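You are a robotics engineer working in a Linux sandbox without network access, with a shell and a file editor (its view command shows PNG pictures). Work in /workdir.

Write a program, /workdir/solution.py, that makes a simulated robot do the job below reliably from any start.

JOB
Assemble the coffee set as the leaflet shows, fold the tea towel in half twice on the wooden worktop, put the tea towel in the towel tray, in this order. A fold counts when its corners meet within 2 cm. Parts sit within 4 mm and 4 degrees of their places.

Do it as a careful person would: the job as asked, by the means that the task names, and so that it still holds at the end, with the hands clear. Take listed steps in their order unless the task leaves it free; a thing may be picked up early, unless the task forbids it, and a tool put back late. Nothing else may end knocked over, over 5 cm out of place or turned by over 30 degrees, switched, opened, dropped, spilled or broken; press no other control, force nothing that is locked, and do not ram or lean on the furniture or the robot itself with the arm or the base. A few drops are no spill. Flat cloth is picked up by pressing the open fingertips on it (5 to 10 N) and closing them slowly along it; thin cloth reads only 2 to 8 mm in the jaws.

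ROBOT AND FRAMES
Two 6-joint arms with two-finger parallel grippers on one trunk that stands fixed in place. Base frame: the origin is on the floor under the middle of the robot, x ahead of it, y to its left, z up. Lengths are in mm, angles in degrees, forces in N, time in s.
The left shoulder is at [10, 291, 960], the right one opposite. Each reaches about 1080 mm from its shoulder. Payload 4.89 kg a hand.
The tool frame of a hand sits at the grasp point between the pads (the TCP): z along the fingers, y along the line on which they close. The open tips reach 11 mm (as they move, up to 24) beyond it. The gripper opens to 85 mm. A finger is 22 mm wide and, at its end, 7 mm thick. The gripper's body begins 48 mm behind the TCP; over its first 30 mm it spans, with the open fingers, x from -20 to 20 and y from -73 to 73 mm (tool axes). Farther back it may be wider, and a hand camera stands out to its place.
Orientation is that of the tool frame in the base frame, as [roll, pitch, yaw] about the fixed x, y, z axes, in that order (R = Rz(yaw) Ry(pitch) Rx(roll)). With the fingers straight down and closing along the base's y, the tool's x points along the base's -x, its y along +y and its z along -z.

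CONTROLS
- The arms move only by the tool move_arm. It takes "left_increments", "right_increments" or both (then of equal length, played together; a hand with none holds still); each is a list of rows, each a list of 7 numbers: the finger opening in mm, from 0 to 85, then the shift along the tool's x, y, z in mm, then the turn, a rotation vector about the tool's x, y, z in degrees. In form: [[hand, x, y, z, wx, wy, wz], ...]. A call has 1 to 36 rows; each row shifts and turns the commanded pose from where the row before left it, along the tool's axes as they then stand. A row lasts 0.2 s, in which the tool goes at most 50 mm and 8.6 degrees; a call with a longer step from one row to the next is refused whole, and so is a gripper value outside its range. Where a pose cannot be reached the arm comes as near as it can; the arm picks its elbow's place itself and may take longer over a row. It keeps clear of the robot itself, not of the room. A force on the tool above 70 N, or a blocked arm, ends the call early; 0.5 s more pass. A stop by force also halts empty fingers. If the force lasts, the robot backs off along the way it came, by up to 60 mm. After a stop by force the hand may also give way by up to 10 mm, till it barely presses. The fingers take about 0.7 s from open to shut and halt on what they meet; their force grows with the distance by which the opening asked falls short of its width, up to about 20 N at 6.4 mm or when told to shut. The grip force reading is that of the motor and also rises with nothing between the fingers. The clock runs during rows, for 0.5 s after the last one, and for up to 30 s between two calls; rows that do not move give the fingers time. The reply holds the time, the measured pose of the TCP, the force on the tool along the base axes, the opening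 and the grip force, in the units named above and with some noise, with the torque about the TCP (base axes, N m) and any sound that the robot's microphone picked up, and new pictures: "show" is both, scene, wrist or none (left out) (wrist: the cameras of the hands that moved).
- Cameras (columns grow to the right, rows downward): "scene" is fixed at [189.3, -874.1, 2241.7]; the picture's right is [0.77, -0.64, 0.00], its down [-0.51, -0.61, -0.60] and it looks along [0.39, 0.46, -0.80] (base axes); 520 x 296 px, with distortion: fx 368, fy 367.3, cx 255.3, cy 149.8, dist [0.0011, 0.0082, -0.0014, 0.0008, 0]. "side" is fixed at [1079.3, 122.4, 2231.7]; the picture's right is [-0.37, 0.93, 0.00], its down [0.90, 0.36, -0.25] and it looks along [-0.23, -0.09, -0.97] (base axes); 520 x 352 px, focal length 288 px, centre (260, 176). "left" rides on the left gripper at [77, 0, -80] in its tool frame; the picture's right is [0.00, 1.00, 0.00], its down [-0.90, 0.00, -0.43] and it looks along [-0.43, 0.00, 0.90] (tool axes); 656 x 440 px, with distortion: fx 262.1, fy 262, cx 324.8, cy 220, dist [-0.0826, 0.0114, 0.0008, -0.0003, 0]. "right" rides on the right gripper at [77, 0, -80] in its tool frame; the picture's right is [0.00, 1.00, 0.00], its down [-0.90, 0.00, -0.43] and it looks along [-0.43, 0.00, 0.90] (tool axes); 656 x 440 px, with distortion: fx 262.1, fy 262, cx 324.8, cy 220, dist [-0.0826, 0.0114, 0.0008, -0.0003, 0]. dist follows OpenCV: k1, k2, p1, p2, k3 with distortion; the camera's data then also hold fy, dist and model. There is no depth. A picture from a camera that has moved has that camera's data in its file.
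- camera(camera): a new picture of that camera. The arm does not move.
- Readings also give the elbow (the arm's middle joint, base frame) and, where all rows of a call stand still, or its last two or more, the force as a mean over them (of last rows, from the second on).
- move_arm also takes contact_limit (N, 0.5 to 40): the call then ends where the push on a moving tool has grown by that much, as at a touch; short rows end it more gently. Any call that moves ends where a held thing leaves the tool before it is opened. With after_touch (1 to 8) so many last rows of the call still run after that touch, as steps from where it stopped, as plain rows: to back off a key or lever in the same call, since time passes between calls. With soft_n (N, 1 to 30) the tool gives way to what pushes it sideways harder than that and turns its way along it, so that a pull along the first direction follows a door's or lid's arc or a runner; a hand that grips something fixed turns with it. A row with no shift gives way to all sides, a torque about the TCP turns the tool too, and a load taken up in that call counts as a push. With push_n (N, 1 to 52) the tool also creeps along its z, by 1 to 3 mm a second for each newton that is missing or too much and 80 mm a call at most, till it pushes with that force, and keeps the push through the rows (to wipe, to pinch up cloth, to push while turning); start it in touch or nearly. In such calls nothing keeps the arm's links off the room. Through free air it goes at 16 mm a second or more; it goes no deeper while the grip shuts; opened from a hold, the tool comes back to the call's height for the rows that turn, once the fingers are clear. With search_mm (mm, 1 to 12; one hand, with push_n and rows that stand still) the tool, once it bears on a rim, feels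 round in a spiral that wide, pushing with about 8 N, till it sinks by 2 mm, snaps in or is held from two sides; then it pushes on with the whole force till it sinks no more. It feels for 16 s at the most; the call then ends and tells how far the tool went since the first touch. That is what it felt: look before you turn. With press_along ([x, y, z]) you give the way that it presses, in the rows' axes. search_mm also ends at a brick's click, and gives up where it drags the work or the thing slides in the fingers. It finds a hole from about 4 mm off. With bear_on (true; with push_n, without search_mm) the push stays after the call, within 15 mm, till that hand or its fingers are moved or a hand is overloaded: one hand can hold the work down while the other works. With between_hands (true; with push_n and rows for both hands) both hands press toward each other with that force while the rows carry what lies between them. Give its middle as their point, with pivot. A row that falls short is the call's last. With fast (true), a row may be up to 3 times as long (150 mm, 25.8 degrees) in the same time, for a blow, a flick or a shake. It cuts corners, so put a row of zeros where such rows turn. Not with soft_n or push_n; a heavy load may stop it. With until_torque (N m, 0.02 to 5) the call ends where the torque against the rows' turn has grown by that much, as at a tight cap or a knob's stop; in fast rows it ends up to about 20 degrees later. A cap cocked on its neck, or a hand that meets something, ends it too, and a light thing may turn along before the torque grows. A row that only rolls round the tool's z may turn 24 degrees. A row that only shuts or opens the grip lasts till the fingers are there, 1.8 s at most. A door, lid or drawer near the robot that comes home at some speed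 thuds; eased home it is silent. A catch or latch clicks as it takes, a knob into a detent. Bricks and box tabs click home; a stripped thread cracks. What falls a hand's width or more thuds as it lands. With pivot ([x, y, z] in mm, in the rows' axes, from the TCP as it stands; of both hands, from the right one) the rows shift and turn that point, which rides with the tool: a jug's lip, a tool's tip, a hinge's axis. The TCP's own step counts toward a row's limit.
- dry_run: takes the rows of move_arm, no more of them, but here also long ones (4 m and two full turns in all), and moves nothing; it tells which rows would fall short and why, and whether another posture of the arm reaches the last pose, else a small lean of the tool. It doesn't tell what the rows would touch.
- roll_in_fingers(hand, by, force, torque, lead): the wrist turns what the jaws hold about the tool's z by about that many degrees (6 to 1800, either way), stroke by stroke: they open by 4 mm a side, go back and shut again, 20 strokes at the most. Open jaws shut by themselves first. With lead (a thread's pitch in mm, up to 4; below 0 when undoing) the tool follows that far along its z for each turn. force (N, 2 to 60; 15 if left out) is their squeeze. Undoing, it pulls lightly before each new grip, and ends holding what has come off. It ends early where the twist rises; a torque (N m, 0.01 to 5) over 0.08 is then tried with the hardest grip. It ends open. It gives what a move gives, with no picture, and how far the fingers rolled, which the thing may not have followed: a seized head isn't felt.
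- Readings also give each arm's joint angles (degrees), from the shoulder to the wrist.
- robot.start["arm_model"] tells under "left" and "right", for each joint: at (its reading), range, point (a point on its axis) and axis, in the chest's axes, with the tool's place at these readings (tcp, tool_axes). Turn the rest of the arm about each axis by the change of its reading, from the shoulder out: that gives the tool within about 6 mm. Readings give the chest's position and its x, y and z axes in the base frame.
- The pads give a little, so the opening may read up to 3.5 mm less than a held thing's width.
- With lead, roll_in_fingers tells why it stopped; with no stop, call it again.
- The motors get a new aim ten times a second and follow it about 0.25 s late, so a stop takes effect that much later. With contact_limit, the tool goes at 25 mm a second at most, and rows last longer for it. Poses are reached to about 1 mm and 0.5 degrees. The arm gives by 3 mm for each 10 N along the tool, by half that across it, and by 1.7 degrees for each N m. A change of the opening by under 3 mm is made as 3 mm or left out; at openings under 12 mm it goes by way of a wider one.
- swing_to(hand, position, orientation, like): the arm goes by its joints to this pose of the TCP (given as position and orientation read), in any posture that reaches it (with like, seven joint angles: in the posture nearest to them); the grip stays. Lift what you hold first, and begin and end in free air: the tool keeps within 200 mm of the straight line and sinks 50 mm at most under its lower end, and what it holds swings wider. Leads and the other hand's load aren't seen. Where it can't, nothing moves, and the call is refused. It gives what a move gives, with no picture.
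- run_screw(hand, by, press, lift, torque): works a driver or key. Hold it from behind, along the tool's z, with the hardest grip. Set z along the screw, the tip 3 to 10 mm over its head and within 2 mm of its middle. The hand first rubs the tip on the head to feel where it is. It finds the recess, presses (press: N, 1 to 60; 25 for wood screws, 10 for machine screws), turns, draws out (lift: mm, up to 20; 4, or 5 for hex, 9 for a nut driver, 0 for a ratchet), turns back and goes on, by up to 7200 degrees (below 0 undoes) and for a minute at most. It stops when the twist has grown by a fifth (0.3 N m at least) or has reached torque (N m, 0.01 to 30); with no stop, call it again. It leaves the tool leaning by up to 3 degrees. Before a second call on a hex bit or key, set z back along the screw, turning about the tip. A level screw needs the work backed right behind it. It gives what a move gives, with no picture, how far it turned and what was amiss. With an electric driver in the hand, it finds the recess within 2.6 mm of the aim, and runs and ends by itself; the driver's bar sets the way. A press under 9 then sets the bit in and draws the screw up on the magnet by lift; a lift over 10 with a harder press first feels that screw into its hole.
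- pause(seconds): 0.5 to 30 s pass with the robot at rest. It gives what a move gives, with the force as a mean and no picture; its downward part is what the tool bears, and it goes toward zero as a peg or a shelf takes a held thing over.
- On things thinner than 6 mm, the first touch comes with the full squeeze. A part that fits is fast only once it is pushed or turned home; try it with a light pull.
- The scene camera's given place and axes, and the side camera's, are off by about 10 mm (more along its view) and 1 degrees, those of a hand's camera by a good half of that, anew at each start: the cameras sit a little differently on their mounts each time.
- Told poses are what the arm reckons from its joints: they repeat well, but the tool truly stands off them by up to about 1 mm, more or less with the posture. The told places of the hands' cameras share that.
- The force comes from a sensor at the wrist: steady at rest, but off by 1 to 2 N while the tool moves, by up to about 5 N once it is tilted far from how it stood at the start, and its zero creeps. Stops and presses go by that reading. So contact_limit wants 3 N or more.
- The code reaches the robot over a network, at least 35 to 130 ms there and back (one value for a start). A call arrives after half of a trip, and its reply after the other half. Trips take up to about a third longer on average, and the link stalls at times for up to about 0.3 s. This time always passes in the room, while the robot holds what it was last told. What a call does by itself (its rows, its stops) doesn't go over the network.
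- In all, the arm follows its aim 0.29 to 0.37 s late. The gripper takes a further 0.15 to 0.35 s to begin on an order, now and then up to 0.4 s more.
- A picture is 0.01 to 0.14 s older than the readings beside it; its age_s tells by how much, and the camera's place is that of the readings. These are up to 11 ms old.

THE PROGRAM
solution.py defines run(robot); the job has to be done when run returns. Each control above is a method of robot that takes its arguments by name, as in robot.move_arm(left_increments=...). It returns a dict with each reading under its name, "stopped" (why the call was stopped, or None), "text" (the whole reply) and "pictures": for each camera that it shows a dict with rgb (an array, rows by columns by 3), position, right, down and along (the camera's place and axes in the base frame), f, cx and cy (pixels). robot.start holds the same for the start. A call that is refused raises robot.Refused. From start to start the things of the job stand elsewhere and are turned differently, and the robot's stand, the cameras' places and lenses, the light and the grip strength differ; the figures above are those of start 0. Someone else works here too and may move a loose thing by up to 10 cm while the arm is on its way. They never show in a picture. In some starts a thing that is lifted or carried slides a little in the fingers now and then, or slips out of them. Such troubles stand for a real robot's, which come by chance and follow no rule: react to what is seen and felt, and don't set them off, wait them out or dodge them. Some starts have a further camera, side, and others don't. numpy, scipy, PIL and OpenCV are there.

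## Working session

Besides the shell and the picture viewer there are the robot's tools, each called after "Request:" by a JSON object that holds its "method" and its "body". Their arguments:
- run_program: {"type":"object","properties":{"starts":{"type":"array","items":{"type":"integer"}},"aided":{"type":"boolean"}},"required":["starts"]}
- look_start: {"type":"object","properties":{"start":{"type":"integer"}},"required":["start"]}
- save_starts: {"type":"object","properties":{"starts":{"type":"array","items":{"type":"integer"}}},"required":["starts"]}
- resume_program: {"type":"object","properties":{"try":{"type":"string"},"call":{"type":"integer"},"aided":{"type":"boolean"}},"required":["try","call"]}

Start 0 reads:
t: 0.0
left_position: [458.9, 121.4, 1197.3]
left_orientation: [180.0, 0.0, -180.0]
left_force: [0.0, 0.0, 0.0]
left_torque: [0.0, 0.0, 0.0]
left_grip_width: 85.3
left_grasp_force: 0.1
left_joint angles: [21.2, -1.1, 0.0, 83.1, 82.0, 90.0, 21.3]
left_elbow: [49.9, 416.0, 1385.0]
right_position: [376.6, -662.1, 1145.6]
right_orientation: [180.0, 0.0, -180.0]
right_force: [0.0, 0.0, 0.0]
right_torque: [0.0, 0.0, 0.0]
right_grip_width: 85.3
right_grasp_force: 0.1
right_joint angles: [-57.1, -15.8, 0.0, 103.1, 87.3, 90.0, -57.0]
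right_elbow: [3.2, -319.0, 1368.9]
chest position: [0.2, -0.2, 960.2]
chest axes: [[1.0, 0.0, 0.0], [0.0, 1.0, 0.0], [0.0, 0.0, 1.0]]
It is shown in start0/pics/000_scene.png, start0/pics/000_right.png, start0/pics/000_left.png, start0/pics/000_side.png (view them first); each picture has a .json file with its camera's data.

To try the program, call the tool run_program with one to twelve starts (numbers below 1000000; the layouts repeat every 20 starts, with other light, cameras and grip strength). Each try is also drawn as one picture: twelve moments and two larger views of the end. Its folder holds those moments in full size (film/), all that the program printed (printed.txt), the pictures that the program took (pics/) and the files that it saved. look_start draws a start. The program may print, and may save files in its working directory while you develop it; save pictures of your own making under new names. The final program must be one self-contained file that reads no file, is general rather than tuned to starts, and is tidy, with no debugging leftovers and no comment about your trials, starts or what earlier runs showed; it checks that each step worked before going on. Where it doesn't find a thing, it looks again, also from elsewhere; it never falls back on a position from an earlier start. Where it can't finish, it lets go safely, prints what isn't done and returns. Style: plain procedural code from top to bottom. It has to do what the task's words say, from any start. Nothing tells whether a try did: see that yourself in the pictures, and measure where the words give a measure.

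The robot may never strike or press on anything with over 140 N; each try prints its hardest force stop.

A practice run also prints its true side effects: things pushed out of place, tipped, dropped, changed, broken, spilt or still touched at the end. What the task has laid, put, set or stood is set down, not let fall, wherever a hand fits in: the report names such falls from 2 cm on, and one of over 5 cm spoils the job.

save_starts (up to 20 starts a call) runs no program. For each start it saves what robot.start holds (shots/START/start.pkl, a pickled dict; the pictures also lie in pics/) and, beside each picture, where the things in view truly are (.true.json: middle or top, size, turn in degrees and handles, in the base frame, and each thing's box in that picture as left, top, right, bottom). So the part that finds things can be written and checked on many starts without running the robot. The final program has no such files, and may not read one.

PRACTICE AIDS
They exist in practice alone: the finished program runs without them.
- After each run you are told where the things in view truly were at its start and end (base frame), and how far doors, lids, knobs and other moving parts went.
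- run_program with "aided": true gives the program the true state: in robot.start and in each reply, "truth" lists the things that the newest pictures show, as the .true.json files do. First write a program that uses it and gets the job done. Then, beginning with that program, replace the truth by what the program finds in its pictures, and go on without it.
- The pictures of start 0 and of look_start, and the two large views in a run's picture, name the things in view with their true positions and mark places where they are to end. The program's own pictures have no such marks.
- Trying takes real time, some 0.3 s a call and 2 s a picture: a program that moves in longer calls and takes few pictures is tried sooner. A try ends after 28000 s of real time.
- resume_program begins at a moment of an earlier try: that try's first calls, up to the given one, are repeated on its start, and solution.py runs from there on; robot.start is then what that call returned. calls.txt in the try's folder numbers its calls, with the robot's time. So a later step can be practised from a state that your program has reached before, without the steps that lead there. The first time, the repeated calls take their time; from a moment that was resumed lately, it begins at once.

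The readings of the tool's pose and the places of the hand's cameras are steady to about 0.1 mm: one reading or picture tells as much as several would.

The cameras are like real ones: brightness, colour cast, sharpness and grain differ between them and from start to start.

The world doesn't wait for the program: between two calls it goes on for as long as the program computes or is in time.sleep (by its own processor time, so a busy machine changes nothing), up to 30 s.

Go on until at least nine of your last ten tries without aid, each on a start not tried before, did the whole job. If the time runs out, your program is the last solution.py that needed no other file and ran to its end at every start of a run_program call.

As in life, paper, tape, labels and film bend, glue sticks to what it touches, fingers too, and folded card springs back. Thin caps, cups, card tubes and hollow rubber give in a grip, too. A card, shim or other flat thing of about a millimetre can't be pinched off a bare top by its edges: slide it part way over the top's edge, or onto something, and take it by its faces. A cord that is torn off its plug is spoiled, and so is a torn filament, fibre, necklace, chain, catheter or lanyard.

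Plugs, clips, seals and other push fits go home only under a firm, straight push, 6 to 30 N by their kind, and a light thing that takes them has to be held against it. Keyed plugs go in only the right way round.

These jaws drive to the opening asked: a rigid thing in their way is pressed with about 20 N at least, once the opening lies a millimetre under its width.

```bash
cd /workdir; ls -laR . | head -50; cat start0/pics/*.json | head -150; nproc; free -g; python3 -V
```

```text
.:
total 16
drwxr-xr-x  4 agent agent 4096 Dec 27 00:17 .
drwxr-xr-x 22 root  root  4096 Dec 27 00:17 ..
drwxr-xr-x  2 agent agent 4096 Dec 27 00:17 pics
drwxr-xr-x  3 agent agent 4096 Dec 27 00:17 start0

./pics:
total 8
drwxr-xr-x 2 agent agent 4096 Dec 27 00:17 .
drwxr-xr-x 4 agent agent 4096 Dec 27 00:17 ..

./start0:
total 12
drwxr-xr-x 3 agent agent 4096 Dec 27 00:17 .
drwxr-xr-x 4 agent agent 4096 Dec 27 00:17 ..
drwxr-xr-x 2 agent agent 4096 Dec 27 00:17 pics

./start0/pics:
total 1352
drwxr-xr-x 2 agent agent   4096 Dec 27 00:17 .
drwxr-xr-x 3 agent agent   4096 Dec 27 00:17 ..
-rw-r--r-- 1 agent agent    271 Jan  1  1970 000_left.json
-rw-r--r-- 1 agent agent 432478 Jan  1  1970 000_left.png
-rw-r--r-- 1 agent agent    273 Jan  1  1970 000_right.json
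-rw-r--r-- 1 agent agent 352673 Jan  1  1970 000_right.png
-rw-r--r-- 1 agent agent    275 Jan  1  1970 000_scene.json
-rw-r--r-- 1 agent agent 280216 Jan  1  1970 000_scene.png
-rw-r--r-- 1 agent agent    197 Jan  1  1970 000_side.json
-rw-r--r-- 1 agent agent 283555 Jan  1  1970 000_side.png
{"position": [382.4, 121.5, 1276.5], "right": [-0.0011, 1.0, 0.0006], "down": [0.9032, 0.0008, 0.4294], "along": [0.4294, 0.0009, -0.9032], "f": 262.1, "cx": 324.8, "cy": 220.0, "fy": 262.0, "dist": [-0.0826, 0.0114, 0.0008, -0.0003, 0], "model": "radial", "age_s": 0.04}{"position": [299.0, -662.3, 1226.1], "right": [-0.0001, 1.0, 0.0008], "down": [0.9029, -0.0003, 0.4299], "along": [0.4299, 0.0007, -0.9029], "f": 262.1, "cx": 324.8, "cy": 220.0, "fy": 262.0, "dist": [-0.0826, 0.0114, 0.0008, -0.0003, 0], "model": "radial", "age_s": 0.04}{"position": [189.3, -874.1, 2241.7], "right": [0.7674, -0.6411, 0.0], "down": [-0.5106, -0.6112, -0.6048], "along": [0.3877, 0.4641, -0.7964], "f": 368.0, "cx": 255.3, "cy": 149.8, "fy": 367.3, "dist": [0.0011, 0.0082, -0.0014, 0.0008, 0], "model": "radial", "age_s": 0.048}{"position": [1079.3, 122.4, 2231.7], "right": [-0.3708, 0.9287, 0.0], "down": [0.8986, 0.3588, -0.2527], "along": [-0.2346, -0.0937, -0.9676], "f": 287.7, "cx": 260.0, "cy": 176.0, "age_s": 0.038}2
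               total        used        free      shared  buff/cache   available
Mem:               3           0           3           0           0           3
Swap:              0           0           0
Python 3.13.15
```

View /workdir/start0/pics/000_scene.png

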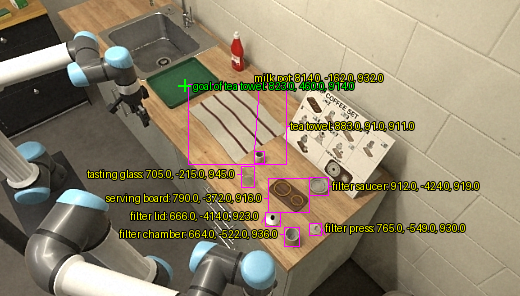

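View /workdir/start0/pics/000_right.png

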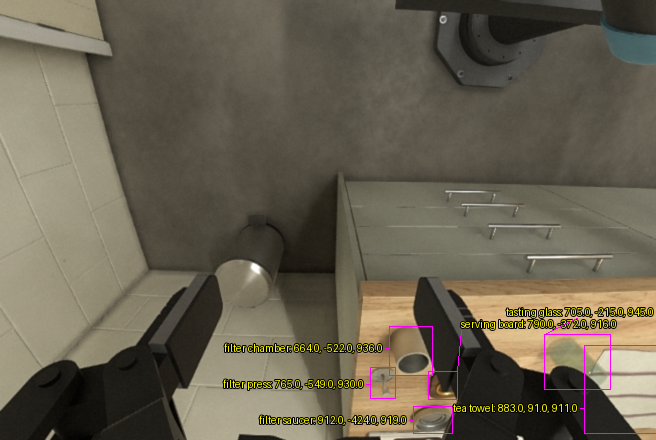

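View /workdir/start0/pics/000_left.png

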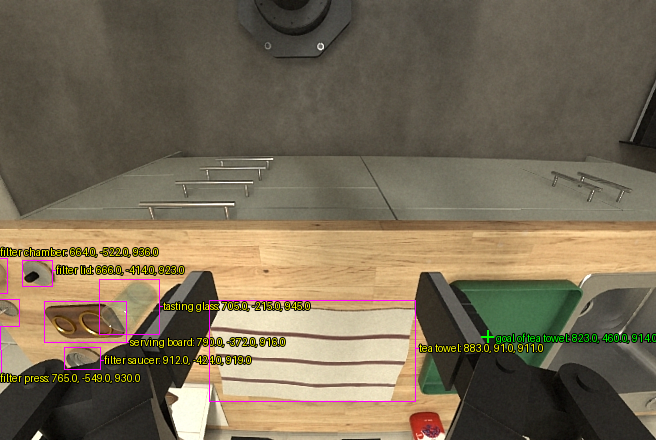

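View /workdir/start0/pics/000_side.png

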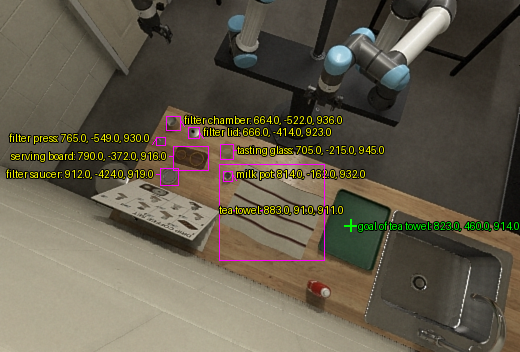

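Request:
{"method": "save_starts", "body": {"starts": [0,1,2,3,4,5,6,7,8,9,10,11,12,13,14,15,16,17,18,19]}}

```text
shots/0: start.pkl, pics/000_scene.true.json, pics/000_right.true.json, pics/000_left.true.json, pics/000_side.true.json
shots/1: start.pkl, pics/000_scene.true.json, pics/000_right.true.json, pics/000_left.true.json, pics/000_side.true.json
shots/2: start.pkl, pics/000_scene.true.json, pics/000_right.true.json, pics/000_left.true.json, pics/000_side.true.json
shots/3: start.pkl, pics/000_scene.true.json, pics/000_right.true.json, pics/000_left.true.json, pics/000_side.true.json
shots/4: start.pkl, pics/000_scene.true.json, pics/000_right.true.json, pics/000_left.true.json, pics/000_side.true.json
shots/5: start.pkl, pics/000_scene.true.json, pics/000_right.true.json, pics/000_left.true.json, pics/000_side.true.json
shots/6: start.pkl, pics/000_scene.true.json, pics/000_right.true.json, pics/000_left.true.json, pics/000_side.true.json
shots/7: start.pkl, pics/000_scene.true.json, pics/000_right.true.json, pics/000_left.true.json, pics/000_side.true.json
shots/8: start.pkl, pics/000_scene.true.json, pics/000_right.true.json, pics/000_left.true.json, pics/000_side.true.json
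shots/9: start.pkl, pics/000_scene.true.json, pics/000_right.true.json, pics/000_left.true.json, pics/000_side.true.json
shots/10: start.pkl, pics/000_scene.true.json, pics/000_right.true.json, pics/000_left.true.json, pics/000_side.true.json
shots/11: start.pkl, pics/000_scene.true.json, pics/000_right.true.json, pics/000_left.true.json, pics/000_side.true.json
shots/12: start.pkl, pics/000_scene.true.json, pics/000_right.true.json, pics/000_left.true.json, pics/000_side.true.json
shots/13: start.pkl, pics/000_scene.true.json, pics/000_right.true.json, pics/000_left.true.json, pics/000_side.true.json
shots/14: start.pkl, pics/000_scene.true.json, pics/000_right.true.json, pics/000_left.true.json, pics/000_side.true.json
shots/15: start.pkl, pics/000_scene.true.json, pics/000_right.true.json, pics/000_left.true.json, pics/000_side.true.json
shots/16: start.pkl, pics/000_scene.true.json, pics/000_right.true.json, pics/000_left.true.json, pics/000_side.true.json
shots/17: start.pkl, pics/000_scene.true.json, pics/000_right.true.json, pics/000_left.true.json, pics/000_side.true.json
shots/18: start.pkl, pics/000_scene.true.json, pics/000_right.true.json, pics/000_left.true.json, pics/000_side.true.json
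shots/19: start.pkl, pics/000_scene.true.json, pics/000_right.true.json, pics/000_left.true.json, pics/000_side.true.json
```

```bash
cd /workdir; ls -R shots/0 shots/1; cat shots/0/pics/000_scene.true.json; echo; python3 -c "
import pickle
s=pickle.load(open('shots/0/start.pkl','rb'))
for k,v in s.items():
    if k=='pictures':
        for c,p in v.items(): print(c,{a:(b.shape if a=='rgb' else b) for a,b in p.items()})
    else: print(k,':',v)
"; pip list 2>/dev/null
```

```text
shots/0:
pics
start.pkl

shots/0/pics:
000_left.json
000_left.png
000_left.true.json
000_right.json
000_right.png
000_right.true.json
000_scene.json
000_scene.png
000_scene.true.json
000_side.json
000_side.png
000_side.true.json

shots/1:
pics
start.pkl

shots/1/pics:
000_left.json
000_left.png
000_left.true.json
000_right.json
000_right.png
000_right.true.json
000_scene.json
000_scene.png
000_scene.true.json
000_side.json
000_side.png
000_side.true.json
{"time_s": 0.0, "things": [{"name": "serving board", "centre": [790.0, -372.0, 916.0], "size": [160.0, 88.0, 13.0], "yaw": -84.0, "tilt": 0, "foot_top_z": [910.0, 923.0], "box": [268, 178, 309, 212]}, {"name": "tasting glass", "centre": [705.0, -215.0, 945.0], "size": [58.0, 58.0, 70.0], "yaw": 51.0, "tilt": 0, "foot_top_z": [910.0, 980.0], "box": [241, 166, 254, 187]}, {"name": "filter saucer", "centre": [912.0, -424.0, 919.0], "size": [80.0, 80.0, 18.0], "yaw": -157.0, "tilt": 0, "foot_top_z": [910.0, 928.0], "box": [309, 177, 328, 195]}, {"name": "filter chamber", "centre": [664.0, -522.0, 936.0], "size": [52.0, 52.0, 52.0], "yaw": 176.0, "tilt": 0, "foot_top_z": [910.0, 962.0], "box": [284, 227, 299, 246]}, {"name": "filter press", "centre": [765.0, -549.0, 930.0], "size": [44.0, 44.0, 41.0], "yaw": -149.0, "tilt": 0, "foot_top_z": [910.0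, 951.0], "box": [309, 223, 321, 235]}, {"name": "filter lid", "centre": [666.0, -414.0, 923.0], "size": [56.0, 56.0, 27.0], "yaw": 2.0, "tilt": 0, "foot_top_z": [910.0, 937.0], "box": [265, 212, 280, 226]}, {"name": "milk pot", "centre": [814.0, -162.0, 932.0], "size": [38.0, 38.0, 44.0], "yaw": -63.0, "tilt": 0, "foot_top_z": [910.0, 954.0], "box": [254, 151, 264, 163]}, {"name": "tea towel", "centre": [883.0, 91.0, 911.0], "corners": [[738.0, 292.0, 911.0], [720.0, -110.0, 911.0], [1021.0, -120.0, 911.0], [1039.0, 283.0, 911.0]], "top_z": 913.0, "own_corners": [[720.0, -110.0, 911.0], [1021.0, -120.0, 911.0], [1039.0, 283.0, 911.0], [738.0, 292.0, 911.0]], "lies_open": 1.0, "box": [188, 84, 286, 164]}, {"name": "wooden worktop", "top": [890.0, -9.0, 910.0], "size": [1172.0, 596.0], "yaw": -90.0}, {"name": "towel tray", "top": [823.0, 460.0, 914.0], "size": [242.0, 292.0], "yaw": -91.0}]}
stopped : None
text : t: 0.0
left_position: [458.9, 121.4, 1197.3]
left_orientation: [180.0, 0.0, -180.0]
left_force: [0.0, 0.0, 0.0]
left_torque: [0.0, 0.0, 0.0]
left_grip_width: 85.3
left_grasp_force: 0.1
left_joint angles: [21.2, -1.1, 0.0, 83.1, 82.0, 90.0, 21.3]
left_elbow: [49.9, 416.0, 1385.0]
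right_position: [376.6, -662.1, 1145.6]
right_orientation: [180.0, 0.0, -180.0]
right_force: [0.0, 0.0, 0.0]
right_torque: [0.0, 0.0, 0.0]
right_grip_width: 85.3
right_grasp_force: 0.1
right_joint angles: [-57.1, -15.8, 0.0, 103.1, 87.3, 90.0, -57.0]
right_elbow: [3.2, -319.0, 1368.9]
chest position: [0.2, -0.2, 960.2]
chest axes: [[1.0, 0.0, 0.0], [0.0, 1.0, 0.0], [0.0, 0.0, 1.0]]
t : 0.0
left_position : [458.9, 121.4, 1197.3]
left_orientation : [180.0, 0.0, -180.0]
left_force : [0.0, 0.0, 0.0]
left_torque : [0.0, 0.0, 0.0]
left_grip_width : 85.3
left_grasp_force : 0.1
left_joint angles : [21.2, -1.1, 0.0, 83.1, 82.0, 90.0, 21.3]
left_elbow : [49.9, 416.0, 1385.0]
right_position : [376.6, -662.1, 1145.6]
right_orientation : [180.0, 0.0, -180.0]
right_force : [0.0, 0.0, 0.0]
right_torque : [0.0, 0.0, 0.0]
right_grip_width : 85.3
right_grasp_force : 0.1
right_joint angles : [-57.1, -15.8, 0.0, 103.1, 87.3, 90.0, -57.0]
right_elbow : [3.2, -319.0, 1368.9]
chest position : [0.2, -0.2, 960.2]
chest axes : [[1.0, 0.0, 0.0], [0.0, 1.0, 0.0], [0.0, 0.0, 1.0]]
scene {'position': array([ 189.3, -874.1, 2241.7]), 'right': array([ 0.7674, -0.6411,  0.    ]), 'down': array([-0.5106, -0.6112, -0.6048]), 'along': array([ 0.3877,  0.4641, -0.7964]), 'f': 368.0, 'cx': 255.3, 'cy': 149.8, 'fy': 367.3, 'dist': array([ 0.0011,  0.0082, -0.0014,  0.0008,  0.    ]), 'model': 'radial', 'age_s': 0.048, 'rgb': (296, 520, 3)}
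right {'position': array([ 299. , -662.3, 1226.1]), 'right': array([-1.e-04,  1.e+00,  8.e-04]), 'down': array([ 9.029e-01, -3.000e-04,  4.299e-01]), 'along': array([ 4.299e-01,  7.000e-04, -9.029e-01]), 'f': 262.1, 'cx': 324.8, 'cy': 220.0, 'fy': 262.0, 'dist': array([-0.0826,  0.0114,  0.0008, -0.0003,  0.    ]), 'model': 'radial', 'age_s': 0.04, 'rgb': (440, 656, 3)}
left {'position': array([ 382.4,  121.5, 1276.5]), 'right': array([-1.1e-03,  1.0e+00,  6.0e-04]), 'down': array([9.032e-01, 8.000e-04, 4.294e-01]), 'along': array([ 4.294e-01,  9.000e-04, -9.032e-01]), 'f': 262.1, 'cx': 324.8, 'cy': 220.0, 'fy': 262.0, 'dist': array([-0.0826,  0.0114,  0.0008, -0.0003,  0.    ]), 'model': 'radial', 'age_s': 0.04, 'rgb': (440, 656, 3)}
side {'position': array([1079.3,  122.4, 2231.7]), 'right': array([-0.3708,  0.9287,  0.    ]), 'down': array([ 0.8986,  0.3588, -0.2527]), 'along': array([-0.2346, -0.0937, -0.9676]), 'f': 287.7, 'cx': 260.0, 'cy': 176.0, 'age_s': 0.038, 'rgb': (352, 520, 3)}
arm_model : {'left': {'at': [21.22, -1.1, 0.0, 83.13, 82.02, 89.99, 21.27], 'range': [[-170.0, 170.0], [-95.0, 112.0], [0.0, 0.0], [2.0, 164.0], [-66.0, 273.0], [-170.0, 170.0], [-175.0, 175.0]], 'point': [[60.0, 420.0, 0.0], [10.1, 291.4, 0.0], [10.1, 291.4, 0.0], [49.9, 416.4, 424.9], [411.8, 275.9, 479.3], [365.8, 157.5, 479.3], [459.0, 121.3, 379.3]], 'axis': [[0.0, 0.0, -1.0], [0.3619, 0.9322, 0.0], [0.0, 0.0, 0.0], [0.3619, 0.9322, 0.0], [-0.3619, -0.9322, 0.0], [0.9322, -0.3619, -0.0001], [0.0002, 0.0001, 1.0]], 'slides': [False, False, False, False, False, False, False], 'tcp': [459.0, 121.3, 237.2], 'tool_axes': [[-1.0, -0.0008, 0.0002], [-0.0008, 1.0, -0.0001], [-0.0002, -0.0001, -1.0]]}, 'right': {'at': [-57.07, -15.84, 0.0, 103.09, 87.26, 89.99, -57.04], 'range': [[-170.0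, 170.0], [-95.0, 112.0], [0.0, 0.0], [2.0, 164.0], [-66.0, 273.0], [-170.0, 170.0], [-175.0, 175.0]], 'point': [[60.0, -420.0, 0.0], [175.8, -345.0, 0.0], [175.8, -345.0, 0.0], [2.8, -318.8, 408.9], [215.7, -647.4, 427.7], [322.3, -578.4, 427.7], [376.7, -662.3, 327.7]], 'axis': [[0.0, 0.0, 1.0], [0.8393, 0.5437, 0.0], [0.0, 0.0, 0.0], [0.8393, 0.5437, 0.0], [-0.8393, -0.5437, 0.0], [-0.5437, 0.8393, -0.0002], [0.0002, -0.0001, -1.0]], 'slides': [False, False, False, False, False, False, False], 'tcp': [376.7, -662.4, 185.7], 'tool_axes': [[-1.0, 0.0005, -0.0002], [0.0005, 1.0, -0.0001], [0.0002, -0.0001, -1.0]]}}
```

```bash
cd /workdir; python3 -c "
import pickle,json,glob
for i in range(20):
    s=pickle.load(open(f'shots/{i}/start.pkl','rb'))
    print('---',i,list(s['pictures']),s['left_position'],s['right_position'],s['left_orientation'],s['right_orientation'], s['chest position'], s['pictures']['scene']['position'], s['pictures']['scene']['rgb'].shape, s['pictures']['scene']['f'], s['pictures']['left']['rgb'].shape, s['pictures']['left']['f'])
    T={}
    for f in glob.glob(f'shots/{i}/pics/*.true.json'):
        for t in json.load(open(f))['things']: T[t['name']]=t
    for n,t in sorted(T.items()):
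        print('  ',n,t.get('centre',t.get('top')),t.get('size'),t.get('yaw'),t.get('foot_top_z'),t.get('own_corners',''), t.get('tilt') or '')
"; python3 -c "
import numpy, scipy, cv2, PIL; print(numpy.__version__, scipy.__version__, cv2.__version__, PIL.__version__)"; python3 -c "import matplotlib" ; python3 -c "import torch"; python3 -c "import sklearn"; which gcc g++
```

```text
--- 0 ['scene', 'right', 'left', 'side'] [458.9, 121.4, 1197.3] [376.6, -662.1, 1145.6] [180.0, 0.0, -180.0] [180.0, 0.0, -180.0] [0.2, -0.2, 960.2] [ 189.3 -874.1 2241.7] (296, 520, 3) 368.0 (440, 656, 3) 262.1
   filter chamber [664.0, -522.0, 936.0] [52.0, 52.0, 52.0] 176.0 [910.0, 962.0]  
   filter lid [666.0, -414.0, 923.0] [56.0, 56.0, 27.0] 2.0 [910.0, 937.0]  
   filter press [765.0, -549.0, 930.0] [44.0, 44.0, 41.0] -149.0 [910.0, 951.0]  
   filter saucer [912.0, -424.0, 919.0] [80.0, 80.0, 18.0] -157.0 [910.0, 928.0]  
   milk pot [814.0, -162.0, 932.0] [38.0, 38.0, 44.0] -63.0 [910.0, 954.0]  
   serving board [790.0, -372.0, 916.0] [160.0, 88.0, 13.0] -84.0 [910.0, 923.0]  
   tasting glass [705.0, -215.0, 945.0] [58.0, 58.0, 70.0] 51.0 [910.0, 980.0]  
   tea towel [883.0, 91.0, 911.0] None None None [[720.0, -110.0, 911.0], [1021.0, -120.0, 911.0], [1039.0, 283.0, 911.0], [738.0, 292.0, 911.0]] 
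   towel tray [823.0, 460.0, 914.0] [242.0, 292.0] -91.0 None  
   wooden worktop [890.0, -9.0, 910.0] [1172.0, 596.0] -90.0 None  
--- 1 ['scene', 'right', 'left', 'side'] [466.7, 84.2, 1149.7] [480.6, -288.6, 1213.5] [180.0, 0.0, 180.0] [-180.0, 0.0, 179.9] [0.1, 0.0, 960.1] [ 282.  -742.5 2261. ] (296, 520, 3) 350.2 (440, 656, 3) 262.1
   filter chamber [874.0, -136.0, 936.0] [52.0, 52.0, 52.0] -98.0 [910.0, 962.0]  
   filter lid [600.0, -231.0, 923.0] [56.0, 56.0, 27.0] 169.0 [910.0, 937.0]  
   filter press [677.0, -425.0, 931.0] [44.0, 44.0, 41.0] 18.0 [910.0, 951.0]  
   filter saucer [814.0, -481.0, 919.0] [80.0, 80.0, 18.0] 101.0 [910.0, 928.0]  
   milk pot [695.0, -351.0, 932.0] [38.0, 38.0, 44.0] -22.0 [910.0, 954.0]  
   serving board [823.0, -336.0, 916.0] [160.0, 88.0, 13.0] -90.0 [910.0, 923.0]  
   tasting glass [685.0, -167.0, 945.0] [58.0, 58.0, 70.0] 176.0 [910.0, 980.0]  
   tea towel [806.0, 114.0, 911.0] None None None [[650.0, -93.0, 911.0], [952.0, -92.0, 911.0], [955.0, 311.0, 911.0], [654.0, 310.0, 911.0]] 
   towel tray [769.0, 494.0, 914.0] [242.0, 292.0] -91.0 None  
   wooden worktop [890.0, 41.0, 910.0] [1172.0, 596.0] -90.0 None  
--- 2 ['scene', 'right', 'left', 'side'] [380.1, 77.9, 1247.4] [436.3, -352.1, 1203.9] [-180.0, -0.1, -179.9] [180.0, 0.1, 180.0] [0.0, 0.0, 960.0] [ 190.3 -757.7 1812.3] (296, 520, 3) 288.5 (440, 656, 3) 262.1
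   filter chamber [891.0, -311.0, 936.0] [52.0, 52.0, 52.0] -90.0 [910.0, 962.0]  
   filter lid [624.0, -246.0, 923.0] [56.0, 56.0, 27.0] 11.0 [910.0, 937.0]  
   filter press [638.0, -535.0, 930.0] [44.0, 44.0, 41.0] -180.0 [910.0, 951.0]  
   filter saucer [837.0, -570.0, 919.0] [80.0, 80.0, 18.0] -160.0 [910.0, 928.0]  
   milk pot [862.0, -215.0, 932.0] [38.0, 38.0, 44.0] -155.0 [910.0, 954.0]  
   serving board [737.0, -395.0, 916.0] [160.0, 88.0, 13.0] -85.0 [910.0, 923.0]  
   tasting glass [905.0, -456.0, 945.0] [58.0, 58.0, 70.0] 89.0 [910.0, 980.0]  
   tea towel [817.0, 44.0, 911.0] None None None [[659.0, -161.0, 911.0], [961.0, -163.0, 911.0], [968.0, 240.0, 911.0], [667.0, 241.0, 911.0]] 
   towel tray [803.0, 401.0, 914.0] [242.0, 292.0] -89.0 None  
   wooden worktop [890.0, -59.0, 910.0] [1172.0, 596.0] -90.0 None  
--- 3 ['scene', 'right', 'left', 'side'] [465.6, 91.1, 1176.7] [489.1, -273.3, 1163.9] [-179.9, 0.1, -180.0] [179.8, 0.0, 180.0] [-0.2, -0.2, 960.0] [ 321.5 -601.3 1884.3] (296, 520, 3) 263.3 (440, 656, 3) 262.1
   filter chamber [810.0, -204.0, 936.0] [52.0, 52.0, 52.0] -73.0 [910.0, 962.0]  
   filter lid [718.0, -151.0, 923.0] [56.0, 56.0, 27.0] 35.0 [910.0, 937.0]  
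   filter press [876.0, -298.0, 930.0] [44.0, 44.0, 41.0] 118.0 [910.0, 951.0]  
   filter saucer [651.0, -368.0, 919.0] [80.0, 80.0, 18.0] 98.0 [910.0, 928.0]  
   milk pot [781.0, -290.0, 932.0] [38.0, 38.0, 44.0] 107.0 [910.0, 954.0]  
   serving board [835.0, -463.0, 916.0] [160.0, 88.0, 13.0] 2.0 [910.0, 923.0]  
   tasting glass [868.0, -94.0, 945.0] [58.0, 58.0, 70.0] 155.0 [910.0, 980.0]  
   tea towel [870.0, 151.0, 911.0] None None None [[712.0, -54.0, 911.0], [1013.0, -57.0, 911.0], [1022.0, 346.0, 911.0], [721.0, 348.0, 911.0]] 
   towel tray [860.0, 504.0, 914.0] [242.0, 292.0] -86.0 None  
   wooden worktop [890.0, 41.0, 910.0] [1172.0, 596.0] -90.0 None  
--- 4 ['scene', 'right', 'left', 'side'] [381.5, 68.5, 1246.8] [576.9, -399.4, 1147.1] [-180.0, 0.0, -179.9] [-179.9, 0.0, -180.0] [-0.1, 0.0, 959.9] [ 546.9 -950.9 1736.4] (296, 520, 3) 265.8 (440, 656, 3) 262.1
   filter chamber [887.0, -138.0, 936.0] [52.0, 52.0, 52.0] -100.0 [910.0, 962.0]  
   filter lid [696.0, -191.0, 924.0] [56.0, 56.0, 27.0] 53.0 [910.0, 937.0]  
   filter press [650.0, -429.0, 930.0] [44.0, 44.0, 41.0] -34.0 [910.0, 951.0]  
   filter saucer [842.0, -479.0, 919.0] [80.0, 80.0, 18.0] -65.0 [910.0, 928.0]  
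   milk pot [673.0, -327.0, 932.0] [38.0, 38.0, 44.0] -60.0 [910.0, 954.0]  
   serving board [862.0, -352.0, 916.0] [160.0, 88.0, 13.0] 1.0 [910.0, 923.0]  
   tasting glass [890.0, -250.0, 945.0] [58.0, 58.0, 70.0] -90.0 [910.0, 980.0]  
   tea towel [870.0, 101.0, 911.0] None None None [[712.0, -104.0, 911.0], [1013.0, -107.0, 911.0], [1022.0, 296.0, 911.0], [721.0, 298.0, 911.0]] 
   towel tray [819.0, 444.0, 914.0] [242.0, 292.0] -91.0 None  
   wooden worktop [890.0, -9.0, 910.0] [1172.0, 596.0] -90.0 None  
--- 5 ['scene', 'right', 'left', 'side'] [538.5, 154.4, 1167.2] [522.2, -203.2, 1176.2] [-180.0, 0.0, -180.0] [180.0, 0.0, 180.0] [-0.1, -0.1, 959.9] [ 387.4 -505.6 1974.4] (296, 520, 3) 260.6 (440, 656, 3) 262.1
   filter chamber [880.0, -356.0, 936.0] [52.0, 52.0, 52.0] 9.0 [910.0, 962.0]  
   filter lid [631.0, -369.0, 923.0] [56.0, 56.0, 27.0] -136.0 [910.0, 937.0]  
   filter press [879.0, -472.0, 930.0] [44.0, 44.0, 41.0] 14.0 [910.0, 951.0]  
   filter saucer [742.0, -406.0, 919.0] [80.0, 80.0, 18.0] 61.0 [910.0, 928.0]  
   milk pot [641.0, -143.0, 932.0] [38.0, 38.0, 44.0] 74.0 [910.0, 954.0]  
   serving board [729.0, -168.0, 916.0] [160.0, 88.0, 13.0] 91.0 [910.0, 923.0]  
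   tasting glass [831.0, -256.0, 945.0] [58.0, 58.0, 70.0] -168.0 [910.0, 980.0]  
   tea towel [870.0, 151.0, 911.0] None None None [[712.0, -54.0, 911.0], [1013.0, -57.0, 911.0], [1022.0, 346.0, 911.0], [721.0, 348.0, 911.0]] 
   towel tray [758.0, 507.0, 914.0] [242.0, 292.0] -96.0 None  
   wooden worktop [890.0, 41.0, 910.0] [1172.0, 596.0] -90.0 None  
--- 6 ['scene', 'right', 'left', 'side'] [458.4, 121.3, 1201.9] [527.5, -334.4, 1154.6] [-180.0, 0.0, 180.0] [180.0, 0.0, -180.0] [0.0, -0.1, 959.8] [ 377.4  714.9 1868. ] (296, 520, 3) 301.6 (440, 656, 3) 262.1
   filter chamber [808.0, -159.0, 936.0] [52.0, 52.0, 52.0] 131.0 [910.0, 962.0]  
   filter lid [898.0, -374.0, 923.0] [56.0, 56.0, 27.0] -174.0 [910.0, 937.0]  
   filter press [692.0, -501.0, 931.0] [44.0, 44.0, 41.0] 27.0 [910.0, 951.0]  
   filter saucer [816.0, -512.0, 919.0] [80.0, 80.0, 18.0] 9.0 [910.0, 928.0]  
   milk pot [658.0, -427.0, 932.0] [38.0, 38.0, 44.0] -5.0 [910.0, 954.0]  
   serving board [795.0, -364.0, 916.0] [160.0, 88.0, 13.0] -99.0 [910.0, 923.0]  
   tasting glass [906.0, -289.0, 945.0] [58.0, 58.0, 70.0] -164.0 [910.0, 980.0]  
   tea towel [870.0, 101.0, 911.0] None None None [[712.0, -104.0, 911.0], [1013.0, -107.0, 911.0], [1022.0, 296.0, 911.0], [721.0, 298.0, 911.0]] 
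   towel tray [762.0, 459.0, 914.0] [242.0, 292.0] -91.0 None  
   wooden worktop [890.0, -9.0, 910.0] [1172.0, 596.0] -90.0 None  
--- 7 ['scene', 'right', 'left', 'side'] [437.4, 182.9, 1229.3] [498.6, -257.2, 1213.0] [-180.0, -0.1, 180.0] [179.9, -0.1, 179.9] [0.1, 0.1, 960.0] [ 479.  -644.7 1965.6] (296, 520, 3) 248.5 (440, 656, 3) 262.1
   filter chamber [754.0, -94.0, 936.0] [52.0, 52.0, 52.0] 22.0 [910.0, 962.0]  
   filter lid [648.0, -435.0, 923.0] [56.0, 56.0, 27.0] -45.0 [910.0, 937.0]  
   filter press [663.0, -223.0, 930.0] [44.0, 44.0, 41.0] -34.0 [910.0, 951.0]  
   filter saucer [898.0, -448.0, 919.0] [80.0, 80.0, 18.0] -156.0 [910.0, 928.0]  
   milk pot [893.0, -236.0, 932.0] [38.0, 38.0, 44.0] -39.0 [910.0, 954.0]  
   serving board [767.0, -365.0, 916.0] [160.0, 88.0, 13.0] -86.0 [910.0, 923.0]  
   tasting glass [894.0, -133.0, 945.0] [58.0, 58.0, 70.0] -158.0 [910.0, 980.0]  
   tea towel [870.0, 151.0, 911.0] None None None [[712.0, -54.0, 911.0], [1013.0, -57.0, 911.0], [1022.0, 346.0, 911.0], [721.0, 348.0, 911.0]] 
   towel tray [760.0, 500.0, 914.0] [242.0, 292.0] -89.0 None  
   wooden worktop [890.0, 41.0, 910.0] [1172.0, 596.0] -90.0 None  
--- 8 ['scene', 'right', 'left', 'side'] [463.1, 103.1, 1196.5] [459.8, -320.1, 1202.7] [-179.9, 0.0, -180.0] [-180.0, 0.0, 180.0] [-0.1, 0.1, 960.3] [  318.2 -1155.6  1831.7] (296, 520, 3) 378.4 (440, 656, 3) 262.1
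   filter chamber [715.0, -121.0, 936.0] [52.0, 52.0, 52.0] -63.0 [910.0, 962.0]  
   filter lid [711.0, -478.0, 924.0] [56.0, 56.0, 27.0] -116.0 [910.0, 937.0]  
   filter press [844.0, -462.0, 930.0] [44.0, 44.0, 41.0] 3.0 [910.0, 951.0]  
   filter saucer [891.0, -313.0, 919.0] [80.0, 80.0, 18.0] 146.0 [910.0, 928.0]  
   milk pot [610.0, -330.0, 932.0] [38.0, 38.0, 44.0] 122.0 [910.0, 954.0]  
   serving board [720.0, -336.0, 916.0] [160.0, 88.0, 13.0] -104.0 [910.0, 923.0]  
   tasting glass [823.0, -106.0, 945.0] [58.0, 58.0, 70.0] -80.0 [910.0, 980.0]  
   tea towel [866.0, 135.0, 911.0] None None None [[708.0, -71.0, 911.0], [1009.0, -71.0, 915.0], [1017.0, 331.0, 911.0], [716.0, 332.0, 911.0]] 
   towel tray [751.0, 505.0, 914.0] [242.0, 292.0] -90.0 None  
   wooden worktop [890.0, 41.0, 910.0] [1172.0, 596.0] -90.0 None  
--- 9 ['scene', 'right', 'left', 'side'] [449.7, 150.8, 1209.0] [471.5, -302.8, 1255.1] [-180.0, 0.0, -180.0] [-180.0, -0.1, -180.0] [-0.0, 0.2, 960.0] [ 333.9  828.8 1713.3] (296, 520, 3) 336.9 (440, 656, 3) 262.1
   filter chamber [901.0, -257.0, 936.0] [52.0, 52.0, 52.0] 9.0 [910.0, 962.0]  
   filter lid [714.0, -83.0, 923.0] [56.0, 56.0, 27.0] -3.0 [910.0, 937.0]  
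   filter press [717.0, -391.0, 930.0] [44.0, 44.0, 41.0] 162.0 [910.0, 951.0]  
   filter saucer [895.0, -539.0, 919.0] [80.0, 80.0, 18.0] -87.0 [910.0, 928.0]  
   milk pot [715.0, -301.0, 932.0] [38.0, 38.0, 44.0] 67.0 [910.0, 954.0]  
   serving board [855.0, -398.0, 916.0] [160.0, 88.0, 13.0] 175.0 [910.0, 923.0]  
   tasting glass [760.0, -509.0, 945.0] [58.0, 58.0, 70.0] -176.0 [910.0, 980.0]  
   tea towel [920.0, 101.0, 911.0] None None None [[762.0, -104.0, 911.0], [1063.0, -107.0, 911.0], [1072.0, 296.0, 911.0], [771.0, 298.0, 911.0]] 
   towel tray [811.0, 447.0, 914.0] [242.0, 292.0] -91.0 None  
   wooden worktop [940.0, -9.0, 910.0] [1172.0, 596.0] -90.0 None  
--- 10 ['scene', 'right', 'left', 'side'] [523.7, 200.5, 1179.7] [431.9, -195.3, 1243.1] [180.0, 0.0, 180.0] [-180.0, 0.0, -180.0] [0.1, 0.1, 960.1] [ 417.3 -919.7 1639.1] (296, 520, 3) 281.5 (440, 656, 3) 262.1
   filter chamber [758.0, -105.0, 936.0] [52.0, 52.0, 52.0] 95.0 [910.0, 962.0]  
   filter lid [658.0, -443.0, 923.0] [56.0, 56.0, 27.0] 42.0 [910.0, 937.0]  
   filter press [634.0, -61.0, 930.0] [44.0, 44.0, 41.0] -71.0 [910.0, 951.0]  
   filter saucer [846.0, -463.0, 919.0] [80.0, 80.0, 18.0] 39.0 [910.0, 928.0]  
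   milk pot [921.0, -305.0, 932.0] [38.0, 38.0, 44.0] 145.0 [910.0, 954.0]  
   serving board [695.0, -313.0, 916.0] [160.0, 88.0, 13.0] -161.0 [910.0, 923.0]  
   tasting glass [918.0, -99.0, 945.0] [58.0, 58.0, 70.0] 82.0 [910.0, 980.0]  
   tea towel [870.0, 151.0, 911.0] None None None [[712.0, -54.0, 911.0], [1013.0, -57.0, 911.0], [1022.0, 346.0, 911.0], [721.0, 348.0, 911.0]] 
   towel tray [801.0, 493.0, 914.0] [242.0, 292.0] -91.0 None  
   wooden worktop [890.0, 41.0, 910.0] [1172.0, 596.0] -90.0 None  
--- 11 ['scene', 'right', 'left', 'side'] [467.0, 83.1, 1170.8] [534.5, -284.8, 1218.1] [180.0, 0.0, 180.0] [180.0, 0.0, -180.0] [-0.0, -0.1, 959.9] [ 363.  -700.4 1871. ] (296, 520, 3) 260.6 (440, 656, 3) 262.1
   filter chamber [835.0, -170.0, 936.0] [52.0, 52.0, 52.0] -16.0 [910.0, 962.0]  
   filter lid [911.0, -497.0, 923.0] [56.0, 56.0, 27.0] -114.0 [910.0, 937.0]  
   filter press [745.0, -215.0, 931.0] [44.0, 44.0, 41.0] 178.0 [910.0, 951.0]  
   filter saucer [703.0, -496.0, 919.0] [80.0, 80.0, 18.0] -11.0 [910.0, 928.0]  
   milk pot [920.0, -386.0, 932.0] [38.0, 38.0, 44.0] 10.0 [910.0, 954.0]  
   serving board [774.0, -339.0, 916.0] [160.0, 88.0, 13.0] 169.0 [910.0, 923.0]  
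   tasting glass [921.0, -200.0, 945.0] [58.0, 58.0, 70.0] 66.0 [910.0, 980.0]  
   tea towel [920.0, 101.0, 911.0] None None None [[762.0, -104.0, 911.0], [1063.0, -107.0, 911.0], [1072.0, 296.0, 911.0], [771.0, 298.0, 911.0]] 
   towel tray [885.0, 462.0, 914.0] [242.0, 292.0] -90.0 None  
   wooden worktop [940.0, -9.0, 910.0] [1172.0, 596.0] -90.0 None  
--- 12 ['scene', 'right', 'left', 'side'] [509.8, 233.2, 1230.1] [493.7, -265.9, 1212.6] [-180.0, 0.0, -180.0] [180.0, 0.1, -180.0] [-0.2, 0.1, 960.0] [ 213.4 -819.4 2148.3] (296, 520, 3) 354.9 (440, 656, 3) 262.1
   filter chamber [740.0, -156.0, 936.0] [52.0, 52.0, 52.0] -129.0 [910.0, 962.0]  
   filter lid [668.0, -410.0, 923.0] [56.0, 56.0, 27.0] -143.0 [910.0, 937.0]  
   filter press [654.0, -181.0, 930.0] [44.0, 44.0, 41.0] 64.0 [910.0, 951.0]  
   filter saucer [865.0, -449.0, 919.0] [80.0, 80.0, 18.0] -113.0 [910.0, 928.0]  
   milk pot [867.0, -163.0, 932.0] [38.0, 38.0, 44.0] -107.0 [910.0, 954.0]  
   serving board [812.0, -280.0, 916.0] [160.0, 88.0, 13.0] 22.0 [910.0, 923.0]  
   tasting glass [778.0, -41.0, 945.0] [58.0, 58.0, 70.0] 89.0 [910.0, 980.0]  
   tea towel [870.0, 201.0, 911.0] None None None [[712.0, -4.0, 911.0], [1013.0, -7.0, 911.0], [1022.0, 396.0, 911.0], [721.0, 398.0, 911.0]] 
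   towel tray [817.0, 559.0, 914.0] [242.0, 292.0] -90.0 None  
   wooden worktop [890.0, 91.0, 910.0] [1172.0, 596.0] -90.0 None  
--- 13 ['scene', 'right', 'left', 'side'] [527.6, 189.6, 1170.9] [427.8, -204.2, 1247.4] [180.0, 0.0, -180.0] [-180.0, 0.0, -180.0] [0.1, 0.2, 960.1] [ 162.8 -783.8 2168.6] (296, 520, 3) 363.9 (440, 656, 3) 262.1
   filter chamber [778.0, -105.0, 936.0] [52.0, 52.0, 52.0] 106.0 [910.0, 962.0]  
   filter lid [679.0, -490.0, 924.0] [56.0, 56.0, 27.0] -160.0 [910.0, 937.0]  
   filter press [686.0, -384.0, 931.0] [44.0, 44.0, 41.0] -167.0 [910.0, 951.0]  
   filter saucer [790.0, -469.0, 919.0] [80.0, 80.0, 18.0] 114.0 [910.0, 928.0]  
   milk pot [647.0, -221.0, 932.0] [38.0, 38.0, 44.0] 127.0 [910.0, 954.0]  
   serving board [799.0, -251.0, 916.0] [160.0, 88.0, 13.0] -87.0 [910.0, 923.0]  
   tasting glass [903.0, -361.0, 945.0] [58.0, 58.0, 70.0] 119.0 [910.0, 980.0]  
   tea towel [870.0, 151.0, 911.0] None None None [[712.0, -54.0, 911.0], [1013.0, -57.0, 911.0], [1022.0, 346.0, 911.0], [721.0, 348.0, 911.0]] 
   towel tray [814.0, 500.0, 914.0] [242.0, 292.0] -87.0 None  
   wooden worktop [890.0, 41.0, 910.0] [1172.0, 596.0] -90.0 None  
--- 14 ['scene', 'right', 'left', 'side'] [443.5, 169.6, 1220.7] [518.3, -364.7, 1201.8] [-180.0, 0.1, 180.0] [180.0, 0.0, -180.0] [0.0, 0.1, 960.0] [ 320.1  922.4 1645.1] (296, 520, 3) 329.1 (440, 656, 3) 262.1
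   filter chamber [743.0, -117.0, 936.0] [52.0, 52.0, 52.0] -103.0 [910.0, 962.0]  
   filter lid [698.0, -381.0, 924.0] [56.0, 56.0, 27.0] -99.0 [910.0, 937.0]  
   filter press [687.0, -474.0, 931.0] [44.0, 44.0, 41.0] -75.0 [910.0, 951.0]  
   filter saucer [792.0, -478.0, 919.0] [80.0, 80.0, 18.0] 9.0 [910.0, 928.0]  
   milk pot [654.0, -306.0, 932.0] [38.0, 38.0, 44.0] -29.0 [910.0, 954.0]  
   serving board [869.0, -322.0, 916.0] [160.0, 88.0, 13.0] 18.0 [910.0, 923.0]  
   tasting glass [921.0, -117.0, 945.0] [58.0, 58.0, 70.0] -178.0 [910.0, 980.0]  
   tea towel [872.0, 142.0, 911.0] None None None [[708.0, -58.0, 911.0], [1009.0, -69.0, 911.0], [1029.0, 333.0, 911.0], [728.0, 344.0, 911.0]] 
   towel tray [766.0, 503.0, 914.0] [242.0, 292.0] -95.0 None  
   wooden worktop [890.0, 41.0, 910.0] [1172.0, 596.0] -90.0 None  
--- 15 ['scene', 'right', 'left', 'side'] [533.0, 172.5, 1169.9] [532.5, -362.3, 1177.8] [180.0, -0.1, -180.0] [180.0, 0.0, -180.0] [-0.2, -0.1, 960.1] [ 373.5 -648.7 1888.2] (296, 520, 3) 249.5 (440, 656, 3) 262.1
   filter chamber [902.0, -427.0, 936.0] [52.0, 52.0, 52.0] -100.0 [910.0, 962.0]  
   filter lid [757.0, -214.0, 923.0] [56.0, 56.0, 27.0] 54.0 [910.0, 937.0]  
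   filter press [779.0, -416.0, 930.0] [44.0, 44.0, 41.0] -161.0 [910.0, 951.0]  
   filter saucer [879.0, -547.0, 919.0] [80.0, 80.0, 18.0] -64.0 [910.0, 928.0]  
   milk pot [671.0, -425.0, 932.0] [38.0, 38.0, 44.0] 17.0 [910.0, 954.0]  
   serving board [884.0, -240.0, 916.0] [160.0, 88.0, 13.0] 105.0 [910.0, 923.0]  
   tasting glass [661.0, -336.0, 945.0] [58.0, 58.0, 70.0] 40.0 [910.0, 980.0]  
   tea towel [870.0, 101.0, 911.0] None None None [[712.0, -104.0, 911.0], [1013.0, -107.0, 911.0], [1022.0, 296.0, 911.0], [721.0, 298.0, 911.0]] 
   towel tray [777.0, 450.0, 925.0] [250.0, 300.0, 30.0] -93.0 [910.0, 940.0]  
   wooden worktop [890.0, -9.0, 910.0] [1172.0, 596.0] -90.0 None  
--- 16 ['scene', 'right', 'left', 'side'] [447.6, 158.5, 1219.4] [479.0, -291.4, 1217.3] [-180.0, 0.0, 179.9] [-180.0, 0.0, 180.0] [-0.1, 0.1, 960.2] [ 250.6  838.6 1691. ] (296, 520, 3) 331.0 (440, 656, 3) 262.1
   filter chamber [865.0, -118.0, 936.0] [52.0, 52.0, 52.0] -1.0 [910.0, 962.0]  
   filter lid [680.0, -467.0, 924.0] [56.0, 56.0, 27.0] 45.0 [910.0, 937.0]  
   filter press [909.0, -457.0, 930.0] [44.0, 44.0, 41.0] -139.0 [910.0, 951.0]  
   filter saucer [907.0, -285.0, 919.0] [80.0, 80.0, 18.0] -73.0 [910.0, 928.0]  
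   milk pot [667.0, -373.0, 932.0] [38.0, 38.0, 44.0] -10.0 [910.0, 954.0]  
   serving board [785.0, -325.0, 916.0] [160.0, 88.0, 13.0] -90.0 [910.0, 923.0]  
   tasting glass [774.0, -141.0, 945.0] [58.0, 58.0, 70.0] 118.0 [910.0, 980.0]  
   tea towel [870.0, 151.0, 911.0] None None None [[712.0, -54.0, 911.0], [1013.0, -57.0, 911.0], [1022.0, 346.0, 911.0], [721.0, 348.0, 911.0]] 
   towel tray [792.0, 507.0, 914.0] [242.0, 292.0] -94.0 None  
   wooden worktop [890.0, 41.0, 910.0] [1172.0, 596.0] -90.0 None  
--- 17 ['scene', 'right', 'left', 'side'] [518.6, 212.1, 1214.0] [515.5, -219.6, 1147.7] [-180.0, 0.0, -180.0] [180.0, 0.0, 180.0] [-0.2, 0.1, 960.1] [  214.8 -1210.   2331. ] (296, 520, 3) 398.5 (440, 656, 3) 262.1
   filter chamber [842.0, -212.0, 936.0] [52.0, 52.0, 52.0] -152.0 [910.0, 962.0]  
   filter lid [778.0, -366.0, 923.0] [56.0, 56.0, 27.0] -103.0 [910.0, 937.0]  
   filter press [685.0, -405.0, 931.0] [44.0, 44.0, 41.0] 130.0 [910.0, 951.0]  
   filter saucer [901.0, -411.0, 919.0] [80.0, 80.0, 18.0] 68.0 [910.0, 928.0]  
   milk pot [779.0, -64.0, 932.0] [38.0, 38.0, 44.0] -175.0 [910.0, 954.0]  
   serving board [713.0, -225.0, 916.0] [160.0, 88.0, 13.0] 112.0 [910.0, 923.0]  
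   tasting glass [886.0, -93.0, 945.0] [58.0, 58.0, 70.0] -61.0 [910.0, 980.0]  
   tea towel [874.0, 191.0, 911.0] None None None [[723.0, -19.0, 911.0], [1024.0, -11.0, 911.0], [1019.0, 391.0, 911.0], [717.0, 384.0, 911.0]] 
   towel tray [765.0, 560.0, 914.0] [242.0, 292.0] -92.0 None  
   wooden worktop [890.0, 91.0, 910.0] [1172.0, 596.0] -90.0 None  
--- 18 ['scene', 'right', 'left', 'side'] [521.7, 203.5, 1184.8] [531.2, -277.0, 1186.9] [-180.0, 0.0, -180.0] [180.0, 0.1, -180.0] [0.0, -0.1, 960.0] [ 513.6 -672.8 1897.4] (296, 520, 3) 241.1 (440, 656, 3) 262.1
   filter chamber [826.0, -136.0, 936.0] [52.0, 52.0, 52.0] 63.0 [910.0, 962.0]  
   filter lid [649.0, -459.0, 923.0] [56.0, 56.0, 27.0] -164.0 [910.0, 937.0]  
   filter press [895.0, -220.0, 930.0] [44.0, 44.0, 41.0] 112.0 [910.0, 951.0]  
   filter saucer [889.0, -464.0, 919.0] [80.0, 80.0, 18.0] -93.0 [910.0, 928.0]  
   milk pot [693.0, -182.0, 932.0] [38.0, 38.0, 44.0] 180.0 [910.0, 954.0]  
   serving board [778.0, -326.0, 916.0] [160.0, 88.0, 13.0] 173.0 [910.0, 923.0]  
   tasting glass [663.0, -98.0, 945.0] [58.0, 58.0, 70.0] -154.0 [910.0, 980.0]  
   tea towel [870.0, 151.0, 911.0] None None None [[712.0, -54.0, 911.0], [1013.0, -57.0, 911.0], [1022.0, 346.0, 911.0], [721.0, 348.0, 911.0]] 
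   towel tray [782.0, 502.0, 914.0] [242.0, 292.0] -89.0 None  
   wooden worktop [890.0, 41.0, 910.0] [1172.0, 596.0] -90.0 None  
--- 19 ['scene', 'right', 'left', 'side'] [487.4, 276.6, 1249.2] [528.5, -185.7, 1146.1] [-180.0, 0.0, -180.0] [179.9, 0.0, -179.9] [-0.1, -0.1, 960.0] [ 384.1 -413.5 1974.4] (296, 520, 3) 260.8 (440, 656, 3) 262.1
   filter chamber [635.0, -273.0, 936.0] [52.0, 52.0, 52.0] 112.0 [910.0, 962.0]  
   filter lid [894.0, -321.0, 923.0] [56.0, 56.0, 27.0] -162.0 [910.0, 937.0]  
   filter press [911.0, -156.0, 930.0] [44.0, 44.0, 41.0] 97.0 [910.0, 951.0]  
   filter saucer [747.0, -374.0, 919.0] [80.0, 80.0, 18.0] 93.0 [910.0, 928.0]  
   milk pot [837.0, -81.0, 932.0] [38.0, 38.0, 44.0] -76.0 [910.0, 954.0]  
   serving board [785.0, -225.0, 916.0] [160.0, 88.0, 13.0] -90.0 [910.0, 923.0]  
   tasting glass [671.0, -168.0, 945.0] [58.0, 58.0, 70.0] 29.0 [910.0, 980.0]  
   tea towel [910.0, 237.0, 911.0] None None None [[749.0, 34.0, 911.0], [1050.0, 28.0, 911.0], [1064.0, 430.0, 911.0], [763.0, 437.0, 911.0]] 
   towel tray [797.0, 598.0, 914.0] [242.0, 292.0] -93.0 None  
   wooden worktop [890.0, 141.0, 910.0] [1172.0, 596.0] -90.0 None  
2.3.5 1.16.1 4.12.0 12.3.0Traceback (most recent call last):
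  File "<string>", line 1, in <module>
    import matplotlib
ModuleNotFoundError: No module named 'matplotlib'
Traceback (most recent call last):
  File "<string>", line 1, in <module>
    import torch
ModuleNotFoundError: No module named 'torch'
Traceback (most recent call last):
  File "<string>", line 1, in <module>
    import sklearn
ModuleNotFoundError: No module named 'sklearn'
which: no gcc in (/usr/local/sbin:/usr/local/bin:/usr/sbin:/usr/bin:/sbin:/bin)
which: no g++ in (/usr/local/sbin:/usr/local/bin:/usr/sbin:/usr/bin:/sbin:/bin)
```

```bash
cd /workdir; mkdir -p tmp; python3 -c "
import cv2, numpy as np
for cam in ['scene','side','left','right']:
    ims=[cv2.imread(f'shots/{i}/pics/000_{cam}.png') for i in range(20)]
    for k in range(2):
        sub=ims[k*10:k*10+9]
        rows=[np.hstack(sub[r*3:r*3+3]) for r in range(3)]
        cv2.imwrite(f'tmp/m_{cam}{k}.png',np.vstack(rows))
"
```

```text
(no output)
```

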